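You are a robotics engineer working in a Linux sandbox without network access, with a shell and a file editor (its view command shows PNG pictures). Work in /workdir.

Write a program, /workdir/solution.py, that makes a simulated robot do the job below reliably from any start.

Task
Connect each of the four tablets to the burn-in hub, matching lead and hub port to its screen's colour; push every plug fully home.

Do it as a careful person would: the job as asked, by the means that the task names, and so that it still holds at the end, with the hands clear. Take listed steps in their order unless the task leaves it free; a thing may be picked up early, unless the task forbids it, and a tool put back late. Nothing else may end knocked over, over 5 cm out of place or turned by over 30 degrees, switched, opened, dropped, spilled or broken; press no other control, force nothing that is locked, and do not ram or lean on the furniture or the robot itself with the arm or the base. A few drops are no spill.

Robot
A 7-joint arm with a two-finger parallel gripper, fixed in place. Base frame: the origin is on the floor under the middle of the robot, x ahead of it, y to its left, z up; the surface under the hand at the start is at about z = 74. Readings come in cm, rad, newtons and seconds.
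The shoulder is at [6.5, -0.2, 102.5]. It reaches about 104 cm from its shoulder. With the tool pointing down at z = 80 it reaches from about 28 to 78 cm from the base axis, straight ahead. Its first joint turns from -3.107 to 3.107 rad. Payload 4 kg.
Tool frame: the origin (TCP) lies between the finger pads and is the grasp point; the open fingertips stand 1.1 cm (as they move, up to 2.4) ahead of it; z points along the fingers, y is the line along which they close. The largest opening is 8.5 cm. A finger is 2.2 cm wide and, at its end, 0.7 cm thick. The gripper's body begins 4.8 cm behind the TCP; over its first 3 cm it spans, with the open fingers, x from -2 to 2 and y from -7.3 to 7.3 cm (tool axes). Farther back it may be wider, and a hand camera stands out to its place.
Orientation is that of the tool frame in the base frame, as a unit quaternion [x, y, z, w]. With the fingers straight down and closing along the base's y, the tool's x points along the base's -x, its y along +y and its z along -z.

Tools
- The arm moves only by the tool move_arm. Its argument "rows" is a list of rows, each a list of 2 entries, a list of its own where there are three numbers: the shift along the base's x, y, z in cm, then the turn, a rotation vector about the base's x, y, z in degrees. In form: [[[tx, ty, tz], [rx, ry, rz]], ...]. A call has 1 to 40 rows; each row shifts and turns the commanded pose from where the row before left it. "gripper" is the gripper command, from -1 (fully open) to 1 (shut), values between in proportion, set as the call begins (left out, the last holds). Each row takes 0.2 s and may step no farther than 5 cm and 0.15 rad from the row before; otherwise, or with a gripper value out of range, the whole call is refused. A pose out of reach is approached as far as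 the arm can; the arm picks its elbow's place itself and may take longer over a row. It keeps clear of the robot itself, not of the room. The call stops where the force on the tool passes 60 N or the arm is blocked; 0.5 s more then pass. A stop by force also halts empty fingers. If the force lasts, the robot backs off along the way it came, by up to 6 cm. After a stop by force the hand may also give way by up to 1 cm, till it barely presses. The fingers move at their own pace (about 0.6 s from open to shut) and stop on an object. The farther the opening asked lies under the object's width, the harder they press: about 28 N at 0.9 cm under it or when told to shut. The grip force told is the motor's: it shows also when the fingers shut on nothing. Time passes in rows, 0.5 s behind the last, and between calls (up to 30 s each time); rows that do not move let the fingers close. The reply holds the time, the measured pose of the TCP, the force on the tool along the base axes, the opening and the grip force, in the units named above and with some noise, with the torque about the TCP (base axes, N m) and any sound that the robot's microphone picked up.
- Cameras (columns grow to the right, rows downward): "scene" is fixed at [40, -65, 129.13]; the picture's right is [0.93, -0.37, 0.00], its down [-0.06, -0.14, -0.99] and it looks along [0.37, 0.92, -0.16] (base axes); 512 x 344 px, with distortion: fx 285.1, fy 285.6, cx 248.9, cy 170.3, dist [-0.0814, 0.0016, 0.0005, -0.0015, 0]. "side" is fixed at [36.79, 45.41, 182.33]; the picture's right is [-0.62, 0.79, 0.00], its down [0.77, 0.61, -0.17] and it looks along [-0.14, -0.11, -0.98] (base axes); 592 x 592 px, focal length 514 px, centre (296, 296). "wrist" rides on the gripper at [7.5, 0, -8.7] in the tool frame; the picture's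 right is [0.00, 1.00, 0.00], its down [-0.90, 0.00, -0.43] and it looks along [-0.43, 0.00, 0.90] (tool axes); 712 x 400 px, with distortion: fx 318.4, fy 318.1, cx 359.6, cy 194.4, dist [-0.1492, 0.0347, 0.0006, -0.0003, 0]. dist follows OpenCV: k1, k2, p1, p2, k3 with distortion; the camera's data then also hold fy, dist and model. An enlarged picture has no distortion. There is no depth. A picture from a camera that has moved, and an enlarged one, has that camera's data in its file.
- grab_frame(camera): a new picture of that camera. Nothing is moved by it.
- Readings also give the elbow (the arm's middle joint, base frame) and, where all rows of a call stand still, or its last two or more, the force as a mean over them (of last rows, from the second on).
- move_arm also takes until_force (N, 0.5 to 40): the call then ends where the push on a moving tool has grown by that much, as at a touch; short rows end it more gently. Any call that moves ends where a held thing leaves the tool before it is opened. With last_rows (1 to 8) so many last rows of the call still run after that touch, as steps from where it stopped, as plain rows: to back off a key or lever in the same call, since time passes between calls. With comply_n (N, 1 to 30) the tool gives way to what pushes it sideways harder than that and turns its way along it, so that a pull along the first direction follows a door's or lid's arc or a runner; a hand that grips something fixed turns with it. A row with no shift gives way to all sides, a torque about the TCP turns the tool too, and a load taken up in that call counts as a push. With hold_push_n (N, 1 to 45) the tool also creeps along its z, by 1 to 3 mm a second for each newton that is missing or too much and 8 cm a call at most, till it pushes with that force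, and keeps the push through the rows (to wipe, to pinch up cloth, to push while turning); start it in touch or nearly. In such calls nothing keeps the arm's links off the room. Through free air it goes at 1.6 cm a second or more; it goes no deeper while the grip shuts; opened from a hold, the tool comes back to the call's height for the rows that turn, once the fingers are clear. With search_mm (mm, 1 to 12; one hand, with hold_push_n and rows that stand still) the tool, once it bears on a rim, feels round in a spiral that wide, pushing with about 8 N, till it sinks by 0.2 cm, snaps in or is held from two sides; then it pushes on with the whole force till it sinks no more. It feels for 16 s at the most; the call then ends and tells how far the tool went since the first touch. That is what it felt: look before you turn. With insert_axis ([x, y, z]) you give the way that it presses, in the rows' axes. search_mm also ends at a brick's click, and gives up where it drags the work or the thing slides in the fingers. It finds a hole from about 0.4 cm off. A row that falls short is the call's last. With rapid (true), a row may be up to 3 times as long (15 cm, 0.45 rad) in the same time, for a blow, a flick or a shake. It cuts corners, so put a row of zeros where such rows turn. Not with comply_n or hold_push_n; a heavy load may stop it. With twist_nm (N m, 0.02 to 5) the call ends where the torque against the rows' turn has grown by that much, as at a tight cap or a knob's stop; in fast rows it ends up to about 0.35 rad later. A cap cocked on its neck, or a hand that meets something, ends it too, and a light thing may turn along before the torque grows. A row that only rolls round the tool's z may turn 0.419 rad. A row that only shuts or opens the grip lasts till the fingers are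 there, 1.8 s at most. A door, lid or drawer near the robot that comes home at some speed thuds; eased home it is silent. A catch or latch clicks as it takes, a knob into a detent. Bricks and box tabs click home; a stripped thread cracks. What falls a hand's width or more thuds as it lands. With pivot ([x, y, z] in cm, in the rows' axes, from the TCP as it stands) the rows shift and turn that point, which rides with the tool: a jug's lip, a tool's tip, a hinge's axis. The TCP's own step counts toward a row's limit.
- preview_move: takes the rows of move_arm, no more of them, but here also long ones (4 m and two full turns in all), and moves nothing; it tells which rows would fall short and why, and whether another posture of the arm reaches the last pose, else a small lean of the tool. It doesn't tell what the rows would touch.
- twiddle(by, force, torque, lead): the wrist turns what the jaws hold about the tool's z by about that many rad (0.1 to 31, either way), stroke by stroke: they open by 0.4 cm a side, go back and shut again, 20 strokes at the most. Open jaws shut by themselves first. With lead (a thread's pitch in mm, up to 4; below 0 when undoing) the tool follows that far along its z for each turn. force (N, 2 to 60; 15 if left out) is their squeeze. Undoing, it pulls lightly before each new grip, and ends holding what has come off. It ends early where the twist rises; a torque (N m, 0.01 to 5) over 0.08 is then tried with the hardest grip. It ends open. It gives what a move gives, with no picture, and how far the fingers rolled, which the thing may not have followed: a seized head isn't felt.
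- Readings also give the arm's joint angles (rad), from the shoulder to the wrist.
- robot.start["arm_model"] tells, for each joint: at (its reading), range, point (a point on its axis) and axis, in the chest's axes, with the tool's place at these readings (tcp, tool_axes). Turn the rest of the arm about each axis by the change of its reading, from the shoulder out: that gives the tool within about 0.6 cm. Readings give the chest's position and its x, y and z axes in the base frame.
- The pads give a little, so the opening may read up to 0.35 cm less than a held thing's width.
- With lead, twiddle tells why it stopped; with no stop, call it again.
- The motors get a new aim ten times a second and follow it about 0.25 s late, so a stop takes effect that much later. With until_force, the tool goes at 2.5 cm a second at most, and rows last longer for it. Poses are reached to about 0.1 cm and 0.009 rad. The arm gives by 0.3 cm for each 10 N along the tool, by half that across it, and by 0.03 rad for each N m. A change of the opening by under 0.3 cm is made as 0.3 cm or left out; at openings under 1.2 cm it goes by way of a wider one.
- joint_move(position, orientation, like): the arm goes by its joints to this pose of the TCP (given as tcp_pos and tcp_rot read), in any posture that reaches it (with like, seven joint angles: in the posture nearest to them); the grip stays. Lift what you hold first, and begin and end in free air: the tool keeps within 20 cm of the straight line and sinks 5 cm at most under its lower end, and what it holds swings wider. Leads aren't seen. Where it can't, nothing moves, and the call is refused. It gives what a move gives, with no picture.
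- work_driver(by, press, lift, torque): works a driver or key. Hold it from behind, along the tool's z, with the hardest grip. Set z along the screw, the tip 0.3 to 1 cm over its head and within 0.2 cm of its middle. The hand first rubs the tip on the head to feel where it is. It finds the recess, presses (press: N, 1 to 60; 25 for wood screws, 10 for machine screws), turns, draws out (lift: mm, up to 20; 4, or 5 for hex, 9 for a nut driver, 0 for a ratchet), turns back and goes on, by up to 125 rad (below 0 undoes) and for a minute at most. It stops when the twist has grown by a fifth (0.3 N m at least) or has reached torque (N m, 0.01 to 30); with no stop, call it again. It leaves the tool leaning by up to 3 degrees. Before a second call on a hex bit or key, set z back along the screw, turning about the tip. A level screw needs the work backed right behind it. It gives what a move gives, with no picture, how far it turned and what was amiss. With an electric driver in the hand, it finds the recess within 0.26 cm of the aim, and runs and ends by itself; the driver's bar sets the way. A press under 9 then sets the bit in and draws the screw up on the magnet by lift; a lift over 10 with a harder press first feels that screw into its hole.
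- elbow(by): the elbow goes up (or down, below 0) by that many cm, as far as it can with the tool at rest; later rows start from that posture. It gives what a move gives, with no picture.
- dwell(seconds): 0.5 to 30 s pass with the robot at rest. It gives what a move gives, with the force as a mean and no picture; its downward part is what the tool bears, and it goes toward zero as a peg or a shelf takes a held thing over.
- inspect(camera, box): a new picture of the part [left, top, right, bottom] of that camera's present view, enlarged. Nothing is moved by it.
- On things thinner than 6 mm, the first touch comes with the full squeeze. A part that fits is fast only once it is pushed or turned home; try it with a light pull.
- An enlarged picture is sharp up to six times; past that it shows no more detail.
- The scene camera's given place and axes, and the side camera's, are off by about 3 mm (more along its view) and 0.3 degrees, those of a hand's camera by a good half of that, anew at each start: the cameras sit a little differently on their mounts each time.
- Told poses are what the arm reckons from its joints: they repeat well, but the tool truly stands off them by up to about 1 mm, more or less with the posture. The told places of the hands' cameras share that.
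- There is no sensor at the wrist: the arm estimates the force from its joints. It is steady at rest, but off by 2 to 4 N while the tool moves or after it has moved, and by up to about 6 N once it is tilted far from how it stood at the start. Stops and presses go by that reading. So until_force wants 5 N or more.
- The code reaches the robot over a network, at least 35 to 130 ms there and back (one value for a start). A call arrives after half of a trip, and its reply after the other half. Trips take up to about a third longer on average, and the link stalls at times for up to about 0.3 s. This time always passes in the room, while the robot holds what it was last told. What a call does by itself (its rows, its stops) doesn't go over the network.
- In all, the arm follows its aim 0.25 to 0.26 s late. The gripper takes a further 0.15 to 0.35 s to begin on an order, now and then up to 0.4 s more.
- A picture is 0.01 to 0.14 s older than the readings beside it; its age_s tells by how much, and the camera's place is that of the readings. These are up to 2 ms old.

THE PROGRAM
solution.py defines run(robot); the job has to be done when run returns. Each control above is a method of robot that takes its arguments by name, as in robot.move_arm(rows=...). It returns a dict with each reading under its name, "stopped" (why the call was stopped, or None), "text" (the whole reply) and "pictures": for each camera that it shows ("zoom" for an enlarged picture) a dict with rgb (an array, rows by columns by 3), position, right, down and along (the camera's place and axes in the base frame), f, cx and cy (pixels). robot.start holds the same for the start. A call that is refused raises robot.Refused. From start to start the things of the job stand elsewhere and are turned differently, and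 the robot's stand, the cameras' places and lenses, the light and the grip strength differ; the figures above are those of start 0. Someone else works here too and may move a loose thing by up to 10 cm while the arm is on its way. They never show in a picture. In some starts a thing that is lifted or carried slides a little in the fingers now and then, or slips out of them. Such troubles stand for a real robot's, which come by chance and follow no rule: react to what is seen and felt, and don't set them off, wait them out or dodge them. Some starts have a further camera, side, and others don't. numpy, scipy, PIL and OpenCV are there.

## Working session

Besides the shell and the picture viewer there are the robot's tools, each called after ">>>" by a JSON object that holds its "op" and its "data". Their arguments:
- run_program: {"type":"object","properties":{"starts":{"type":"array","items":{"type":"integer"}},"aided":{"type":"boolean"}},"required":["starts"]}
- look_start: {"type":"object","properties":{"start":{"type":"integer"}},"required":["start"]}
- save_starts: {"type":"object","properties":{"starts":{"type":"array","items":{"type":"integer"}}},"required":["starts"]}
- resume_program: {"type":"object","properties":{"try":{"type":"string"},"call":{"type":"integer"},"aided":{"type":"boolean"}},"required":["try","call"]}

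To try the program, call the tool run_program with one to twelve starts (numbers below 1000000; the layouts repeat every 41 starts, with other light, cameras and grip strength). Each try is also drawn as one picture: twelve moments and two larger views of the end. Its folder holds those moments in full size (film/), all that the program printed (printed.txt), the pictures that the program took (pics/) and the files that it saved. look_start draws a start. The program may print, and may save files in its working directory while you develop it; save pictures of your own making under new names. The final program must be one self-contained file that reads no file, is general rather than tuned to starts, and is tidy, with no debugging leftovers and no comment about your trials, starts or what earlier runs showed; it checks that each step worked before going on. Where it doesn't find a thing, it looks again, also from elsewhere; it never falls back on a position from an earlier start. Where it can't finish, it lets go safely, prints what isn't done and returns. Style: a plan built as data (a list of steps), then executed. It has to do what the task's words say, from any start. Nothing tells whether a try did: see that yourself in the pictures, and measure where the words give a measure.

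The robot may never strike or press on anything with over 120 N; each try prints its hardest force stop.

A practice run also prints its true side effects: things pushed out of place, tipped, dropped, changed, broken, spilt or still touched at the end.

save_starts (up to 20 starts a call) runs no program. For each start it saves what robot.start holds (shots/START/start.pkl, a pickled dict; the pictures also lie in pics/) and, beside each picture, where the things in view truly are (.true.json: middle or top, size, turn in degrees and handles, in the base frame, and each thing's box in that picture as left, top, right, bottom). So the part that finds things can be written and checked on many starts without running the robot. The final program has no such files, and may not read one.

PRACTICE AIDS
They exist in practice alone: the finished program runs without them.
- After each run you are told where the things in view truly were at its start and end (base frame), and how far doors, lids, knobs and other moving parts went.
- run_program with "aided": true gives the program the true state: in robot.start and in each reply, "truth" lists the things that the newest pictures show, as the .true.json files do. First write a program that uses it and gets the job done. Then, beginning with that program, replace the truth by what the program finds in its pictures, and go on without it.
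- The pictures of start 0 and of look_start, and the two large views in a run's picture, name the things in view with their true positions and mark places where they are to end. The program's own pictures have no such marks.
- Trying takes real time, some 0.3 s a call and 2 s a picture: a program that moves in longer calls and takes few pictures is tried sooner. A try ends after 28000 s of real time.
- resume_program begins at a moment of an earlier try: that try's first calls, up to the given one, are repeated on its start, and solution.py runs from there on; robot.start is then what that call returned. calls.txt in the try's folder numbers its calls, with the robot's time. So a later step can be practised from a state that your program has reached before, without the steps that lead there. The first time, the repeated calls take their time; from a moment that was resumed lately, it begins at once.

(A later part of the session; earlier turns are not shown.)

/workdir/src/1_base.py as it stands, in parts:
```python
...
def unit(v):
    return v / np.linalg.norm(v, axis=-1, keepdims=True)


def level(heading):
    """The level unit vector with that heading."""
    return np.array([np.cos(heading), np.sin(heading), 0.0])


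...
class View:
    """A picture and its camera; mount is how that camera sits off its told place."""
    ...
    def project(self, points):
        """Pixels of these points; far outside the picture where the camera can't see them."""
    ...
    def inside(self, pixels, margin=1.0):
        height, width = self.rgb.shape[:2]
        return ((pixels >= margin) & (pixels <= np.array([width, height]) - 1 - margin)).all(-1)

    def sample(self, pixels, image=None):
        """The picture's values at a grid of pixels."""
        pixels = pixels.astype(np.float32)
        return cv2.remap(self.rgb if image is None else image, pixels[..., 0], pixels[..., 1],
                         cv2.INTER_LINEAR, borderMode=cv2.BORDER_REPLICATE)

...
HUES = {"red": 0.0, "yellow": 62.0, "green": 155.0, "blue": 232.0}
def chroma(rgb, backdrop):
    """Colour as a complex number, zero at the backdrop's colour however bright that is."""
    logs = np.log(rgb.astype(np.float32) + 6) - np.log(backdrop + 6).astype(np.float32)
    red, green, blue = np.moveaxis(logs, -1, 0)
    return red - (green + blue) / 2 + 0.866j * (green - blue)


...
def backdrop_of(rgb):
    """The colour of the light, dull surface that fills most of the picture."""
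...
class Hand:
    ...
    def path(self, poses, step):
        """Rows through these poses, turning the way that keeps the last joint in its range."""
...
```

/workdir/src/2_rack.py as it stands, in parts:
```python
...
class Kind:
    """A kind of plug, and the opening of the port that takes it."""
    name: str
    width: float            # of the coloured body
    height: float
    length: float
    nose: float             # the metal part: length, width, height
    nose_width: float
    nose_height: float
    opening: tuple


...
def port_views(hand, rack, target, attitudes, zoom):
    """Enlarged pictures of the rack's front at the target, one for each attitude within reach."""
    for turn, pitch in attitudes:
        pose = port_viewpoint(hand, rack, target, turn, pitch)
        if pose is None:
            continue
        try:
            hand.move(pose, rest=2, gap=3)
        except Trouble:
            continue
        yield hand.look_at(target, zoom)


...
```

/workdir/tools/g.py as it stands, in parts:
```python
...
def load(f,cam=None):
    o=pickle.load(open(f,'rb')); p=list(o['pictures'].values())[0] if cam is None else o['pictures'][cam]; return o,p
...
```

View /workdir/tmp/a.png

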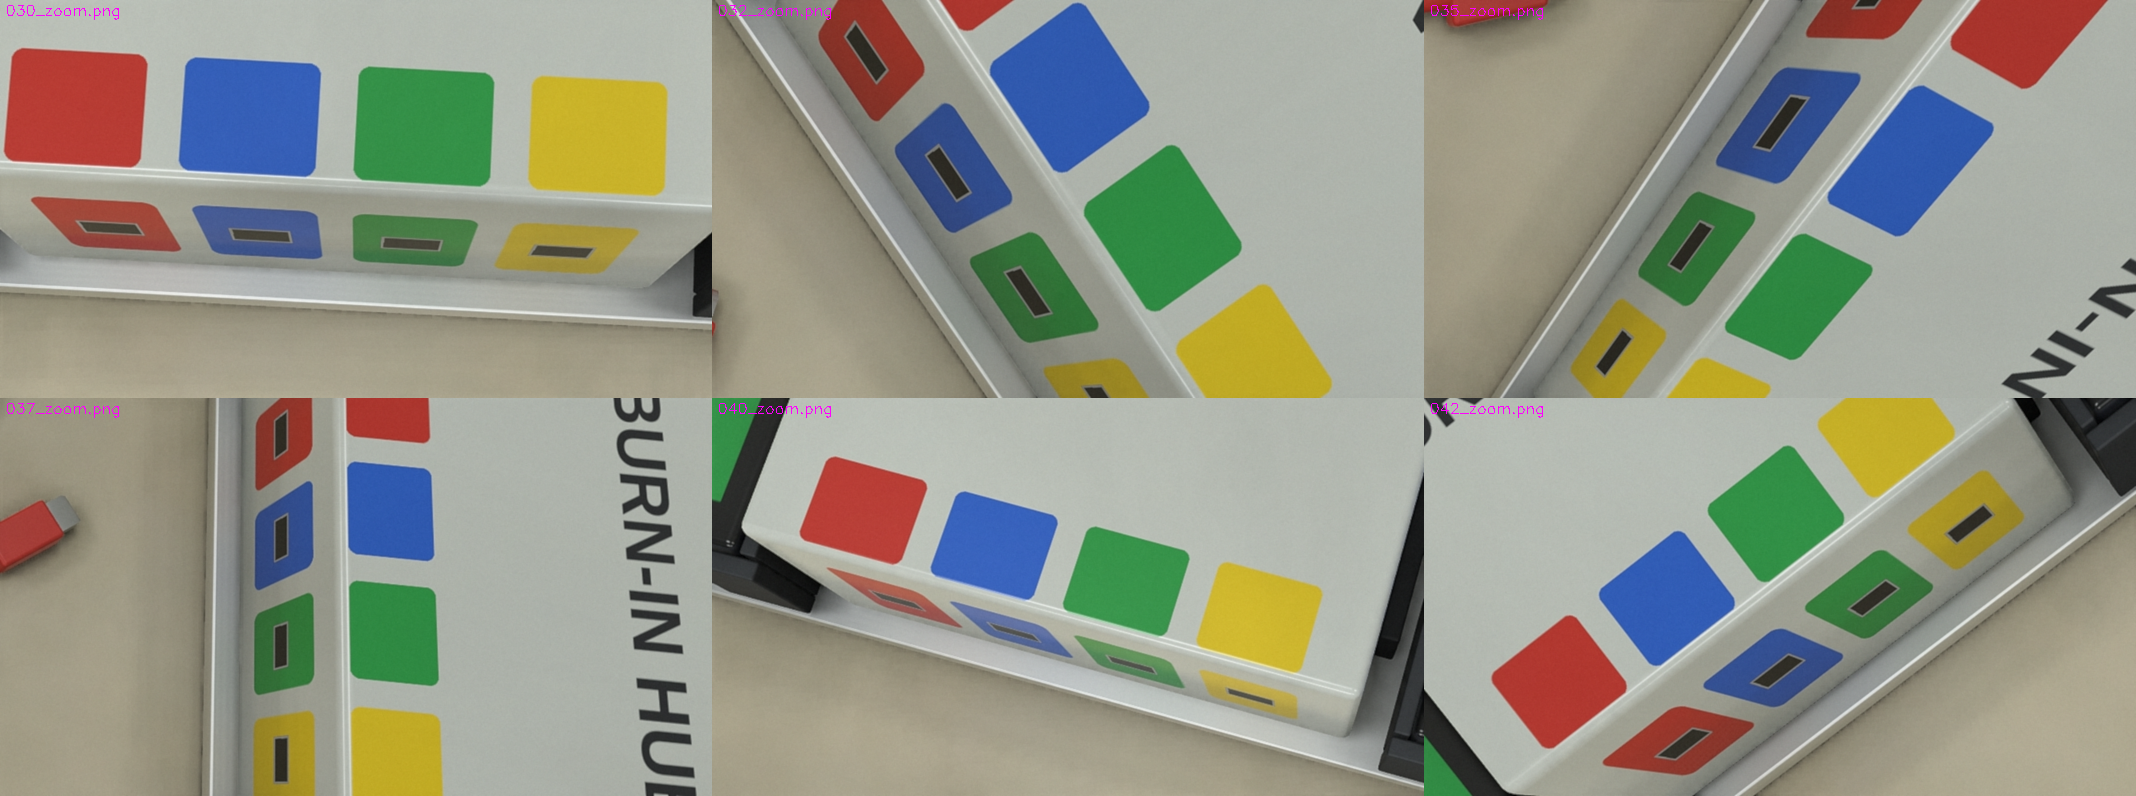

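```bash
cd /workdir; cp src/2_rack.py tools/old_rack.py; cat > src/2_fit.py <<'E'

# ---------------------------------------------------------------- fitting outlines to pictures

def find_edges(view, backdrop, points, outward, tangents, hues, reach):
    """Pixels where the picture has an edge within reach of each outline point, and which of
    them were found. With a hue, the edge is where that colour ends; with nan, any edge."""
    per_cm = np.median(view.focal[0] / np.linalg.norm(points - view.position, axis=1))
    step, side = 0.5 / per_cm, 10
    count = int(np.ceil(reach / step)) + side
    steps = np.arange(-count, count + 1) * step
    line = points[:, None] + steps[None, :, None] * outward[:, None]
    profile = np.mean([view.sample(view.project(line + along / per_cm * tangents[:, None]))
                       for along in (-3, -1.5, 0, 1.5, 3)], axis=0)
    coloured = ~np.isnan(hues)
    tint = (chroma(profile, backdrop) * np.exp(-1j * np.radians(np.nan_to_num(hues)))[:, None])
    tint = tint.real - 0.8 * np.abs(tint.imag)
    tint = np.clip(tint, 0, 0.9)
    fall = -ndimage.gaussian_filter1d(tint, 3.0, axis=1, order=1) * 7.5
    slope = np.linalg.norm(ndimage.gaussian_filter1d(profile, 2.0, axis=1, order=1), axis=2) * 5
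    strength = np.where(coloured[:, None], fall / 0.14, slope / 14)
    nearness = 1 - 0.5 * (steps / (reach + side * step)) ** 2
    peak = np.argmax((strength * nearness)[:, side:-side], axis=1) + side
    rows = np.arange(len(points))
    window = profile[rows[:, None], peak[:, None] + np.arange(-side, side + 1)]
    within, without = window[:, :3].mean(1), window[:, -3:].mean(1)
    contrast = within - without
    share = np.einsum("ijk,ik->ij", window - without[:, None], contrast) / ((contrast ** 2).sum(1)[:, None] + 1)
    by_share = np.clip(share, 0, 1).sum(1) - side - 0.5
    before, top, after = (slope[rows, peak + i] for i in (-1, 0, 1))
    by_slope = np.clip(0.5 * (before - after) / np.minimum(before - 2 * top + after, -1e-6), -1, 1)
    offset = steps[peak] + step * np.where(coloured, by_share, by_slope)
    pixels = view.project(points + offset[:, None] * outward)
    found = (strength[rows, peak] > 1) & (peak > side) & (peak < len(steps) - side - 1)
    return pixels, found & view.inside(pixels, 5)


def fit_outline(views, outline, pose, start, spread, reaches):
    """Move a thing till its outline lies on the pictures' edges.

    outline(view, x, fine) gives points, outward and along directions in the thing's own axes,
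    and their hues; pose(x) gives its place and axes. x is held to the start within the spread.
    Returns x, its covariance and the share of the outline that found its edge."""
    x, share, covariance = np.array(start, float), 0.0, np.diag(np.square(spread))
    backdrops = [backdrop_of(view.rgb) for view in views]
    for reach in reaches:
        place, axes = pose(x)
        matches, total = [], 0
        for view, backdrop in zip(views, backdrops):
            own, outward, tangents, hues = outline(view, x, reach < 0.08)
            points = place + own @ axes.T
            shown = view.inside(view.project(points), 5)
            if shown.sum() < 4:
                continue
            own, points, hues = own[shown], points[shown], hues[shown]
            outward, tangents = outward[shown] @ axes.T, tangents[shown] @ axes.T
            pixels, found = find_edges(view, backdrop, points, outward, tangents, hues, reach)
            along = unit(view.project(points + 0.01 * tangents) - view.project(points))
            matches.append((view, own[found], pixels[found], along[found][:, ::-1] * [1, -1], hues[found]))
            total += (~np.isnan(hues)).sum()
        if sum(len(match[1]) for match in matches) < 8:
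            return x, covariance, 0.0

        def misses(y):
            at, turned = pose(y)
            return np.concatenate([((view.project(at + own @ turned.T) - pixels) * normal).sum(1)
                                   for view, own, pixels, normal, _ in matches])

        per_cm = views[0].focal[0] / np.linalg.norm(place - views[0].position)
        noise = max(0.7, 0.15 * reach * per_cm)
        for _ in range(4):
            miss = misses(x)
            slopes = np.array([(misses(x + 1e-4 * change) - miss) / 1e-4 for change in np.eye(len(x))]).T
            weight = 0.25 / (noise ** 2 + miss ** 2)
            covariance = np.linalg.inv(slopes.T * weight @ slopes + np.diag(1 / np.square(spread)))
            x = x - covariance @ (slopes.T * weight @ miss + (x - start) / np.square(spread))
        coloured = ~np.isnan(np.concatenate([match[4] for match in matches]))
        close = np.abs(misses(x)) < max(1.5, 0.025 * per_cm)
        share = float((close & coloured).sum() / max(total, 1))
    return x, covariance, share


def crosses_box(eye, points, middle, half):
    """Which lines of sight from the eye through the points pass through a box along the axes."""
    direction = points - eye
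    direction = np.where(np.abs(direction) < 1e-9, 1e-9, direction)
    a, b = (middle - half - eye) / direction, (middle + half - eye) / direction
    return np.minimum(a, b).max(-1) < np.maximum(a, b).min(-1)


def box_outline(eye, middle, half, radius, spacing, directions=(0, 1, 2)):
    """The straight parts of a rounded box's outline as seen from the eye."""
    parts = [np.zeros((0, 3, 3))]
    inner = np.asarray(half) - radius
    for i in directions:
        tangent, first, second = np.roll(np.eye(3), -i, axis=0)
        along = np.linspace(-0.9, 0.9, max(2, round(1.8 * inner[i] / spacing))) * inner[i]
        for a in (first, -first):
            for b in (second, -second):
                core = middle + (a + b) * inner
                normal = unit(np.cross(tangent, core - eye))
                normal *= np.sign(normal @ (a + b))
                if normal @ a >= 0 and normal @ b >= 0:
                    parts.append(np.array([[core + radius * normal + t * tangent, normal, tangent]
                                           for t in along]))
    return np.concatenate(parts)


def straight_edge(middle, tangent, half, outward, spacing):
    along = np.linspace(-half, half, max(2, round(2 * half / spacing)))
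    return np.array([[np.add(middle, t * np.array(tangent)), outward, tangent] for t in along], float)


# ---------------------------------------------------------------- plugs

@dataclass(frozen=True)
class Kind:
    """A kind of plug: a coloured body with a metal nose. Its own x points to the nose and its
    origin is the middle of the body's front."""
    name: str
    length: float
    width: float
    height: float
    rounding: float
    nose: float
    nose_width: float
    nose_height: float
    tip_height: float


WIDE = Kind("wide", 2.6, 1.6, 0.9, 0.14, 0.9, 1.2, 0.45, 0.25)
SMALL = Kind("small", 2.3, 1.2, 0.75, 0.14, 0.7, 0.83, 0.26, 0.12)
BOOT = 1.0                  # the sleeve between the body and the cord
CORD = 0.38


def plug_outline(kind, colour, eye, with_nose):
    """The edges of a plug that show from the eye, which is given in the plug's own axes."""
    body = box_outline(eye, np.array([-kind.length / 2, 0, 0]),
                       np.array([kind.length, kind.width, kind.height]) / 2, kind.rounding, 0.07)
    nose_half = np.array([kind.nose, kind.nose_width, kind.nose_height]) / 2
    nose_middle = np.array([kind.nose / 2, 0, 0])
    in_front = eye[0] > 0
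    hidden = crosses_box(eye, body[:, 0], np.array([-kind.length - 1.0, 0, 0]), np.array([1.0, 0.33, 0.3]))
    hidden &= body[:, 0, 0] < 0.3 - kind.length
    if in_front:
        hidden |= crosses_box(eye, body[:, 0], nose_middle, nose_half + 0.05)
    parts = [body[~hidden]]
    up = np.sign(eye[2])
    if eye[0] > 0.1 * abs(eye[2]):
        parts.append(straight_edge([0, 0, up * nose_half[2]], [0, 1, 0], 0.85 * nose_half[1], [0, 0, -up], 0.07))
    coloured = sum(len(part) for part in parts)
    if with_nose:
        shank = np.array([nose_half[0] - 0.17, *nose_half[1:]])
        parts.append(box_outline(eye, nose_middle - [0.08, 0, 0], shank, 0, 0.05, directions=(0,)))
        parts.append(straight_edge([kind.nose, 0, up * kind.tip_height / 2], [0, 1, 0],
                                   0.7 * nose_half[1], [1, 0, 0], 0.07))
    edges = np.concatenate(parts)
    hues = np.where(np.arange(len(edges)) < coloured, HUES[colour], np.nan)
    return edges[:, 0], edges[:, 1], edges[:, 2], hues


def plug_axes(heading, pitch=0.0, roll=0.0):
    """A plug's own axes; pitch lifts its nose."""
    return Rotation.from_euler("ZYX", [heading, -pitch, roll]).as_matrix()

E
cat > tools/dev.py <<'E'
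import glob,json,pickle,cv2,numpy as np,os
def build(*parts):
    src=''.join(open(f).read() for f in (parts or sorted(glob.glob('/workdir/src/*.py'))))
    import types,sys
    m=types.ModuleType('sol'); sys.modules['sol']=m; exec(compile(src,'sol','exec'),m.__dict__); return m
def pic(f):
    p=json.load(open(f[:-4]+'.json')); p={k:(np.array(v) if isinstance(v,list) else v) for k,v in p.items()}
    p['rgb']=cv2.imread(f)[:,:,::-1].copy(); return p
np.set_printoptions(precision=3,suppress=True,linewidth=200)
E
cat > tmp/m2.py <<'E'
import sys; sys.path.insert(0,'tools')
from dev import *
from dataclasses import replace
from scipy.optimize import least_squares
S=build('src/1_base.py','src/2_fit.py')
data={'wide':[],'small':[]}
for run in ['009_start13','009_start35']:
    _,_,mount=pickle.load(open(f'runs/{run}/cal.pkl','rb'))
    for f in sorted(glob.glob(f'runs/{run}/plug_*.pkl')):
        p,t=pickle.load(open(f,'rb')); k,c,_=t['name'].split()
        data[k].append((S.View(p,mount),c,t,f))
for i in range(6):
    for k,t in (('wide',dict(centre=[52.1,33.5,74.4],yaw=-61)),('small',dict(centre=[59.6,19.8,74.4],yaw=-61))):
        data[k].append((S.View(pickle.load(open(f'runs/006_start0/p{k[0]}{i}.pkl','rb'))['pictures']['zoom']),'blue',t,f'p{k[0]}{i}'))
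ims=[]
for name,kind in (('wide',S.WIDE),('small',S.SMALL)):
  fields=['length','width','height','rounding','nose','nose_width','nose_height','tip_height']
  for it in range(4):
    M=[]
    for v,c,t,f in data[name]:
        h=np.radians(t['yaw']+90); o=np.array(t['centre'])+S.level(h)*((kind.length+kind.nose)/2-kind.nose); o[2]=74+kind.height/2
        pose=lambda x:(x[:3],S.plug_axes(*x[3:]))
        def outl(view,x,fine,kind=kind): pl,ax=pose(x); return S.plug_outline(kind,c,(view.position-pl)@ax,fine)
        x,cov,sh=S.fit_outline([v],outl,pose,np.r_[o,h,0,0],[.3,.3,.01,.1,.003,.003],[.4,.2,.1,.07,.05])
        if it==3: print(f[-22:],round(sh,2),x[:3]-o,np.degrees(x[3:]-[h,0,0]))
        if sh<0.5: continue
        pl,ax=pose(x); own,out,tan,hues=outl(v,x,True); P=pl+own@ax.T
        px,found=S.find_edges(v,S.backdrop_of(v.rgb),P,out@ax.T,tan@ax.T,hues,0.1 if it<2 else 0.05)
        al=S.unit(v.project(P+0.01*tan@ax.T)-v.project(P)); nrm=al[:,::-1]*[1,-1]
        M.append((v,x,own,px,found,nrm,hues,out))
        if it==3 and len(ims)<12 and (len(M)%3==0):
            im=v.rgb[:,100:612,::-1].copy()
            for a,b,ok in zip(v.project(P),px,found):
                cv2.circle(im,(int(round(a[0]))-100,int(round(a[1]))),1,(255,0,255),-1)
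            ims.append(im)
    def scaled(own,hues,out,k0,k1):
        o=own.copy(); body=~np.isnan(hues)&(np.abs(own[:,0])>1e-9); junc=~np.isnan(hues)&~body; tip=np.isnan(hues)&(own[:,0]>k0.nose-1e-6); sh=np.isnan(hues)&~tip
        core=own[body]-k0.rounding*out[body]-[-k0.length/2,0,0]
        core*= (np.array([k1.length,k1.width,k1.height])/2-k1.rounding)/(np.array([k0.length,k0.width,k0.height])/2-k0.rounding)
        o[body]=core+[-k1.length/2,0,0]+k1.rounding*out[body]
        o[junc|sh]*=[1,k1.nose_width/k0.nose_width,k1.nose_height/k0.nose_height]
        o[tip]*=[k1.nose/k0.nose,1,k1.tip_height/k0.tip_height]
        return o
    def res(y):
        k1=replace(kind,**dict(zip(fields,y[:8]))); r=[]
        for i,(v,x,own,px,found,nrm,hues,out) in enumerate(M):
            xx=x.copy(); xx[[0,1,3]]+=y[8+3*i:11+3*i]; xx[2]=74+k1.height/2; pl,ax=pose(xx)
            r.append(((v.project(pl+scaled(own,hues,out,kind,k1)@ax.T)-px)*nrm).sum(1)[found])
        return np.concatenate(r)
    s=least_squares(res,np.r_[[getattr(kind,f) for f in fields],np.zeros(3*len(M))],loss='cauchy',f_scale=1)
    kind=replace(kind,**dict(zip(fields,map(float,np.round(s.x[:8],3))))); print(kind,len(M),np.median(np.abs(s.fun)))
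while len(ims)%4: ims.append(ims[0]*0)
ims=[cv2.resize(i,(400,311)) for i in ims]
cv2.imwrite('tmp/a.png',np.vstack([np.hstack(ims[i:i+4]) for i in range(0,len(ims),4)]))
E
time python3 tmp/m2.py
```

```text
Kind(name='wide', length=2.578, width=1.583, height=0.968, rounding=0.186, nose=0.91, nose_width=1.202, nose_height=0.465, tip_height=0.228) 22 0.28729791744678945
Kind(name='wide', length=2.577, width=1.583, height=0.971, rounding=0.186, nose=0.911, nose_width=1.201, nose_height=0.466, tip_height=0.223) 22 0.2851619081964806
Kind(name='wide', length=2.579, width=1.583, height=0.972, rounding=0.189, nose=0.908, nose_width=1.201, nose_height=0.467, tip_height=0.229) 22 0.2697513133071492
3/plug_wb_-1.0_0.3.pkl 1.0 [ 0.045 -0.062 -0.005] [0.174 0.04  0.04 ]
rt13/plug_wb_0_0.3.pkl 0.83 [ 0.065 -0.054 -0.004] [ 0.105  0.011 -0.001]
tart13/plug_wb_0_0.pkl 1.0 [ 0.096 -0.03  -0.008] [ 0.142  0.078 -0.005]
13/plug_wb_1.0_0.3.pkl 1.0 [ 0.035 -0.008 -0.006] [ 0.011  0.049 -0.048]
3/plug_wy_-1.0_0.3.pkl 1.0 [ 0.102 -0.091 -0.002] [0.531 0.005 0.044]
rt13/plug_wy_0_0.3.pkl 0.94 [ 0.122 -0.084  0.001] [ 0.422  0.011 -0.   ]
tart13/plug_wy_0_0.pkl 1.0 [ 0.132 -0.066 -0.006] [ 0.408  0.068 -0.03 ]
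13/plug_wy_1.0_0.3.pkl 0.99 [ 0.057 -0.051 -0.006] [ 0.38   0.048 -0.056]
5/plug_wb_-1.0_0.3.pkl 1.0 [ 0.006 -0.05   0.004] [-0.213 -0.039 -0.028]
rt35/plug_wb_0_0.3.pkl 0.86 [-0.057 -0.014 -0.001] [-0.271  0.003 -0.002]
tart35/plug_wb_0_0.pkl 0.99 [-0.106  0.01  -0.001] [-0.162 -0.059 -0.013]
35/plug_wb_1.0_0.3.pkl 1.0 [-0.219 -0.092 -0.003] [-0.248  0.025 -0.017]
5/plug_wy_-1.0_0.3.pkl 1.0 [ 0.007 -0.01   0.006] [ 0.07  -0.053 -0.057]
rt35/plug_wy_0_0.3.pkl 1.0 [-0.071 -0.025  0.006] [-0.081 -0.018 -0.002]
tart35/plug_wy_0_0.pkl 1.0 [-0.092 -0.     0.004] [ 0.065 -0.085 -0.034]
35/plug_wy_1.0_0.3.pkl 1.0 [-0.17  -0.101  0.001] [-0.075 -0.016  0.   ]
pw0 1.0 [0.036 0.065 0.007] [-0.334 -0.12   0.017]
pw1 1.0 [0.028 0.073 0.004] [-0.358 -0.018  0.005]
pw2 0.79 [0.045 0.094 0.   ] [-0.351  0.031 -0.   ]
pw3 0.93 [ 0.141 -0.056  0.003] [-1.267  0.124 -0.027]
pw4 0.84 [0.061 0.086 0.001] [-0.349  0.034 -0.001]
pw5 1.0 [0.014 0.037 0.016] [-0.338 -0.123  0.013]
Kind(name='wide', length=2.58, width=1.583, height=0.972, rounding=0.189, nose=0.908, nose_width=1.201, nose_height=0.468, tip_height=0.23) 22 0.26609371892694367
Kind(name='small', length=2.289, width=1.238, height=0.802, rounding=0.188, nose=0.661, nose_width=0.835, nose_height=0.266, tip_height=0.124) 22 0.22167351830515292
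Kind(name='small', length=2.289, width=1.239, height=0.793, rounding=0.18, nose=0.662, nose_width=0.835, nose_height=0.271, tip_height=0.119) 22 0.19955006876801773
Kind(name='small', length=2.289, width=1.238, height=0.797, rounding=0.182, nose=0.662, nose_width=0.835, nose_height=0.27, tip_height=0.12) 22 0.20450528570429585
3/plug_sr_-1.0_0.3.pkl 1.0 [ 0.075 -0.026 -0.004] [0.223 0.028 0.04 ]
rt13/plug_sr_0_0.3.pkl 1.0 [ 0.084 -0.012 -0.004] [ 0.16   0.021 -0.001]
tart13/plug_sr_0_0.pkl 1.0 [ 0.119 -0.036 -0.004] [ 0.19   0.006 -0.003]
13/plug_sr_1.0_0.3.pkl 1.0 [ 0.053  0.018 -0.001] [0.09  0.013 0.005]
3/plug_sy_-1.0_0.3.pkl 1.0 [ 0.089  0.018 -0.001] [0.408 0.006 0.001]
rt13/plug_sy_0_0.3.pkl 0.99 [ 0.094  0.023 -0.   ] [0.392 0.007 0.001]
tart13/plug_sy_0_0.pkl 1.0 [ 0.118  0.017 -0.001] [ 0.375 -0.003 -0.011]
13/plug_sy_1.0_0.3.pkl 1.0 [ 0.1    0.041 -0.001] [ 0.358  0.016 -0.   ]
5/plug_sr_-1.0_0.3.pkl 1.0 [0.025 0.016 0.002] [-0.293 -0.009 -0.021]
rt35/plug_sr_0_0.3.pkl 1.0 [-0.03   0.044  0.001] [-0.355 -0.008 -0.001]
tart35/plug_sr_0_0.pkl 1.0 [-0.052  0.032 -0.002] [-0.211 -0.012 -0.002]
35/plug_sr_1.0_0.3.pkl 1.0 [-0.119 -0.033 -0.   ] [-0.42   0.008  0.022]
5/plug_sy_-1.0_0.3.pkl 1.0 [0.014 0.02  0.003] [-0.043 -0.027 -0.037]
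rt35/plug_sy_0_0.3.pkl 1.0 [-0.047 -0.008  0.003] [-0.158 -0.009 -0.008]
tart35/plug_sy_0_0.pkl 1.0 [-0.115  0.06   0.   ] [ 0.011 -0.02  -0.009]
35/plug_sy_1.0_0.3.pkl 1.0 [-0.167 -0.069 -0.001] [-0.107  0.01  -0.011]
ps0 1.0 [0.014 0.097 0.005] [-0.323 -0.017  0.008]
ps1 1.0 [0.012 0.107 0.002] [-0.384 -0.013  0.002]
ps2 1.0 [ 0.033  0.081 -0.001] [-0.376  0.023 -0.001]
ps3 0.99 [ 0.096 -0.026 -0.   ] [-1.212  0.075  0.022]
ps4 0.93 [0.042 0.08  0.002] [-0.369  0.007 -0.001]
ps5 1.0 [0.031 0.088 0.01 ] [-0.32  -0.035  0.014]
Kind(name='small', length=2.289, width=1.238, height=0.796, rounding=0.182, nose=0.662, nose_width=0.835, nose_height=0.27, tip_height=0.12) 22 0.20379296108723596
real	0m29.531s
user	0m35.071s
sys	0m0.467s
```

```bash
cd /workdir && ls && cat src/1_base.py
```

```text
pics
runs
shots
solution.py
src
start0
tmp
tools
"""Connect four tablets to the burn-in hub, each with the lead of its screen's colour.

Everything is found with the wrist camera. The hand works with that camera ahead of the
fingers, so that it sees the nose of the plug it holds. Lengths are in cm, angles in rad.
"""
from dataclasses import dataclass

import cv2
import numpy as np
from scipy import ndimage
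from scipy.optimize import least_squares
from scipy.spatial.transform import Rotation

UP = np.array([0.0, 0.0, 1.0])
COLOURS = ("red", "green", "blue", "yellow")

# The robot.
SHOULDER = np.array([6.5, -0.2, 102.5])
UPPER_ARM, FOREARM, WRIST_TO_TCP = 42.1, 31.4, 30.9
FINGERTIP = 2.38            # ahead of the TCP, with the fingers nearly shut
PAD_HALF = 1.1              # half a finger's width
FINGER_THICK = 0.7
FULL_GAP = 8.5

# The rack: heights above the table, and the hub's four ports side by side.
TABLE_ABOUT = 74.0
PORT_HEIGHT, SCREEN_HEIGHT, HUB_HEIGHT = 3.1, 3.6, 5.6
PORT_PITCH = 3.6
HUB_HALF = 8.5
TABLET_HALF_LENGTH = 11.8
RIM = 0.06                  # the light frame round a port's opening


class Trouble(Exception):
    """A step did not work; the text says why."""


# ---------------------------------------------------------------- geometry

def wrap(angle):
    return (angle + np.pi) % (2 * np.pi) - np.pi


def unit(v):
    return v / np.linalg.norm(v, axis=-1, keepdims=True)


def level(heading):
    """The level unit vector with that heading."""
    return np.array([np.cos(heading), np.sin(heading), 0.0])


def heading_of(v):
    return float(np.arctan2(v[1], v[0]))


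def bearing(point):
    return heading_of(point - SHOULDER)


def attitude(heading, pitch=0.0, roll=0.0):
    """Tool axes with the camera toward the heading; pitch tips the fingers that way."""
    return Rotation.from_euler("ZXY", [heading, roll, -pitch]).as_matrix() * [1, -1, -1]


def angles_of(axes):
    heading, roll, pitch = Rotation.from_matrix(axes * [1, -1, -1]).as_euler("ZXY")
    return np.array([heading, -pitch, roll])


def wrist_of(tcp, axes):
    return tcp - WRIST_TO_TCP * axes[:, 2]


def stretch(tcp, axes):
    """How far the wrist is from the shoulder in that pose."""
    return float(np.linalg.norm(wrist_of(tcp, axes) - SHOULDER))


# ---------------------------------------------------------------- pictures

class View:
    """A picture and its camera; mount is how that camera sits off its told place."""

    def __init__(self, picture, mount=np.zeros(6)):
        self.picture = picture
        self.rgb = picture.get("rgb")
        told = np.array([picture["right"], picture["down"], picture["along"]], float)
        self.position = np.asarray(picture["position"], float) + mount[:3] @ told
        self.axes = Rotation.from_rotvec(mount[3:]).as_matrix() @ told
        self.focal = np.array([picture["f"], picture.get("fy", picture["f"])])
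        self.centre = np.array([picture["cx"], picture["cy"]]) - 0.5
        self.dist = picture.get("dist")

    def project(self, points):
        """Pixels of these points; far outside the picture where the camera can't see them."""
        local = (np.asarray(points, float) - self.position) @ self.axes.T
        depth = np.maximum(local[..., 2], 1e-3)
        x, y = local[..., 0] / depth, local[..., 1] / depth
        r2 = x * x + y * y
        if self.dist is not None:
            k1, k2, p1, p2, k3 = self.dist
            scale = 1 + r2 * (k1 + r2 * (k2 + r2 * k3))
            x, y = (x * scale + 2 * p1 * x * y + p2 * (r2 + 2 * x * x),
                    y * scale + p1 * (r2 + 2 * y * y) + 2 * p2 * x * y)
        pixels = np.stack([x, y], -1) * self.focal + self.centre
        return np.where((r2 < 3.2)[..., None], pixels, -1e4)

    def inside(self, pixels, margin=1.0):
        height, width = self.rgb.shape[:2]
        return ((pixels >= margin) & (pixels <= np.array([width, height]) - 1 - margin)).all(-1)

    def sample(self, pixels, image=None):
        """The picture's values at a grid of pixels."""
        pixels = pixels.astype(np.float32)
        return cv2.remap(self.rgb if image is None else image, pixels[..., 0], pixels[..., 1],
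                         cv2.INTER_LINEAR, borderMode=cv2.BORDER_REPLICATE)

    def clear_of_hand(self, points):
        """Which points are in the picture and ahead of the fingertips in it."""
        local = (points - self.position) @ self.axes.T
        return self.inside(self.project(points)) & (local[..., 1] < 0.095 * local[..., 2])


def plane_grid(origin, across, along, half_across, half_along, step):
    """Points on a plane, row by row: columns run with across, rows with along."""
    a = np.arange(-round(half_across / step), round(half_across / step) + 1) * step
    b = np.arange(-round(half_along / step), round(half_along / step) + 1) * step
    return origin + a[None, :, None] * across + b[:, None, None] * along


HUES = {"red": 0.0, "yellow": 62.0, "green": 155.0, "blue": 232.0}


def chroma(rgb, backdrop):
    """Colour as a complex number, zero at the backdrop's colour however bright that is."""
    logs = np.log(rgb.astype(np.float32) + 6) - np.log(backdrop + 6).astype(np.float32)
    red, green, blue = np.moveaxis(logs, -1, 0)
    return red - (green + blue) / 2 + 0.866j * (green - blue)


def colour_masks(rgb, backdrop, least):
    """For each colour, where the picture has it with at least that strength."""
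    tint = chroma(rgb, backdrop)
    strong = (np.abs(tint) > least) & (rgb.max(-1) > 35)
    return {colour: strong & (np.abs(wrap(np.angle(tint) - np.radians(hue))) < 0.5)
            for colour, hue in HUES.items()}


def backdrop_of(rgb):
    """The colour of the light, dull surface that fills most of the picture."""
    pixels = rgb.reshape(-1, 3)[::7].astype(np.float32)
    top = pixels.max(1)
    dull = top - pixels.min(1) < 0.5 * top
    if dull.sum() < 50:
        return np.full(3, 170.0)
    return np.median(pixels[dull & (top >= np.percentile(top[dull], 40))], axis=0)


# ---------------------------------------------------------------- the arm

class Hand:
    """The arm, its gripper and its camera."""

    def __init__(self, robot):
        self.robot = robot
        self.mount = np.zeros(6)
        self.note(robot.start)
        camera = robot.start["pictures"]["wrist"]
        self.lens = {key: camera[key] for key in ("f", "fy", "cx", "cy", "dist") if key in camera}
        self.frame_size = np.array(camera["rgb"].shape[1::-1])
        self.camera_place = (np.asarray(camera["position"]) - self.tcp) @ self.axes
        self.camera_axes = np.array([camera[key] for key in ("right", "down", "along")]) @ self.axes

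    def note(self, reply):
        self.tcp = np.array(reply["tcp_pos"], float)
        self.axes = Rotation.from_quat(reply["tcp_rot"]).as_matrix()
        self.force = np.array(reply["wrist_force"], float)
        self.gap = float(reply["finger_gap"])
        self.joints = np.array(reply["joint angles"], float)
        return reply

    def rows(self, rows, gap=None, **options):
        """Run rows of (shift, turn); gap is the opening asked of the fingers."""
        if gap is not None:
            options["gripper"] = float(np.clip(1 - 2 * gap / FULL_GAP, -1, 1))
        rows = [[[float(x) for x in shift], [float(x) for x in np.degrees(turn)]]
                for shift, turn in rows]
        for first in range(0, len(rows), 40):
            reply = self.note(self.robot.move_arm(rows=rows[first:first + 40], **options))
            if reply["stopped"]:
                break
        return reply

    def wait(self, count=2, gap=None):
        return self.rows([(np.zeros(3), np.zeros(3))] * count, gap)

    def shift(self, by, step=3.0, rest=0, gap=None, **options):
        count = max(1, int(np.ceil(np.linalg.norm(by) / step)))
        return self.rows([(by / count, np.zeros(3))] * count + [(np.zeros(3), np.zeros(3))] * rest,
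                         gap, **options)

    def path(self, poses, step):
        """Rows through these poses, turning the way that keeps the last joint in its range."""
        tcp, angles = self.tcp, angles_of(self.axes)
        facing = bearing(wrist_of(tcp, self.axes)) + self.joints[6]
        angles[0] = facing + wrap(angles[0] - facing)
        rows, axes = [], self.axes
        for goal, goal_axes in poses:
            goal_angles = angles_of(goal_axes)
            facing = bearing(wrist_of(goal, goal_axes))
            goal_angles[0] = facing + wrap(goal_angles[0] - facing)
            turn = goal_angles - angles
            count = int(np.ceil(max(np.linalg.norm(goal - tcp) / step,
                                    np.linalg.norm(turn) / 0.125, 1e-6)))
            for i in range(1, count + 1):
                following = attitude(*(angles + turn * i / count))
                rows.append(((goal - tcp) / count, Rotation.from_matrix(following @ axes.T).as_rotvec()))
                axes = following
            tcp, angles = goal, goal_angles
        return rows

    def move(self, *poses, step=4.0, rest=1, gap=None, **options):
        """Go through these (tcp, axes) poses and check that the last one was reached."""
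        rows = self.path(poses, step) + [(np.zeros(3), np.zeros(3))] * rest
        reply = self.rows(rows, gap, **options)
        goal, axes = poses[-1]
        turn = Rotation.from_matrix(axes @ self.axes.T).magnitude()
        if reply["stopped"] or np.linalg.norm(goal - self.tcp) > 0.8 or turn > 0.06:
            raise Trouble(f"the arm fell short of its aim ({reply['stopped'] or 'out of reach'})")
        return reply

    def reset_posture(self, tcp, axes):
        """Go to a pose high over the table with the elbow up and the wrist unwound."""
        wrist = wrist_of(tcp, axes) - SHOULDER
        span, facing = np.linalg.norm(wrist), heading_of(wrist)
        elbow = np.arccos((span ** 2 - UPPER_ARM ** 2 - FOREARM ** 2) / (2 * UPPER_ARM * FOREARM))
        lean = np.arccos(wrist[2] / span) - np.arcsin(FOREARM * np.sin(elbow) / span)
        heading, pitch, _ = angles_of(axes)
        like = [facing, lean, 0, elbow, 0, np.pi - lean - elbow - pitch, wrap(heading - facing)]
        try:
            self.note(self.robot.joint_move(
                position=tcp.tolist(), orientation=Rotation.from_matrix(axes).as_quat().tolist(),
                like=[float(angle) for angle in like]))
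        except self.robot.Refused:
            self.move((tcp, axes))
            self.note(self.robot.elbow(by=20))
        self.move((tcp, axes))

    def eye_pose(self, eye, axes):
        """The pose with these tool axes that has the camera at the eye."""
        return eye - axes @ self.camera_place, axes

    def camera(self):
        """The wrist camera as it stands now, without a picture."""
        right, down, along = self.camera_axes @ self.axes.T
        return View(dict(self.lens, position=self.tcp + self.axes @ self.camera_place,
                         right=right, down=down, along=along), self.mount)

    def look(self):
        return View(self.robot.grab_frame(camera="wrist")["pictures"]["wrist"], self.mount)

    def look_at(self, point, zoom):
        """An enlarged picture round that point."""
        half = self.frame_size / (2 * zoom)
        middle = np.clip(self.camera().project(point), half, self.frame_size - half)
        box = [int(x) for x in np.concatenate([middle - half, middle + half])]
        return View(self.robot.inspect(camera="wrist", box=box)["pictures"]["zoom"], self.mount)
```

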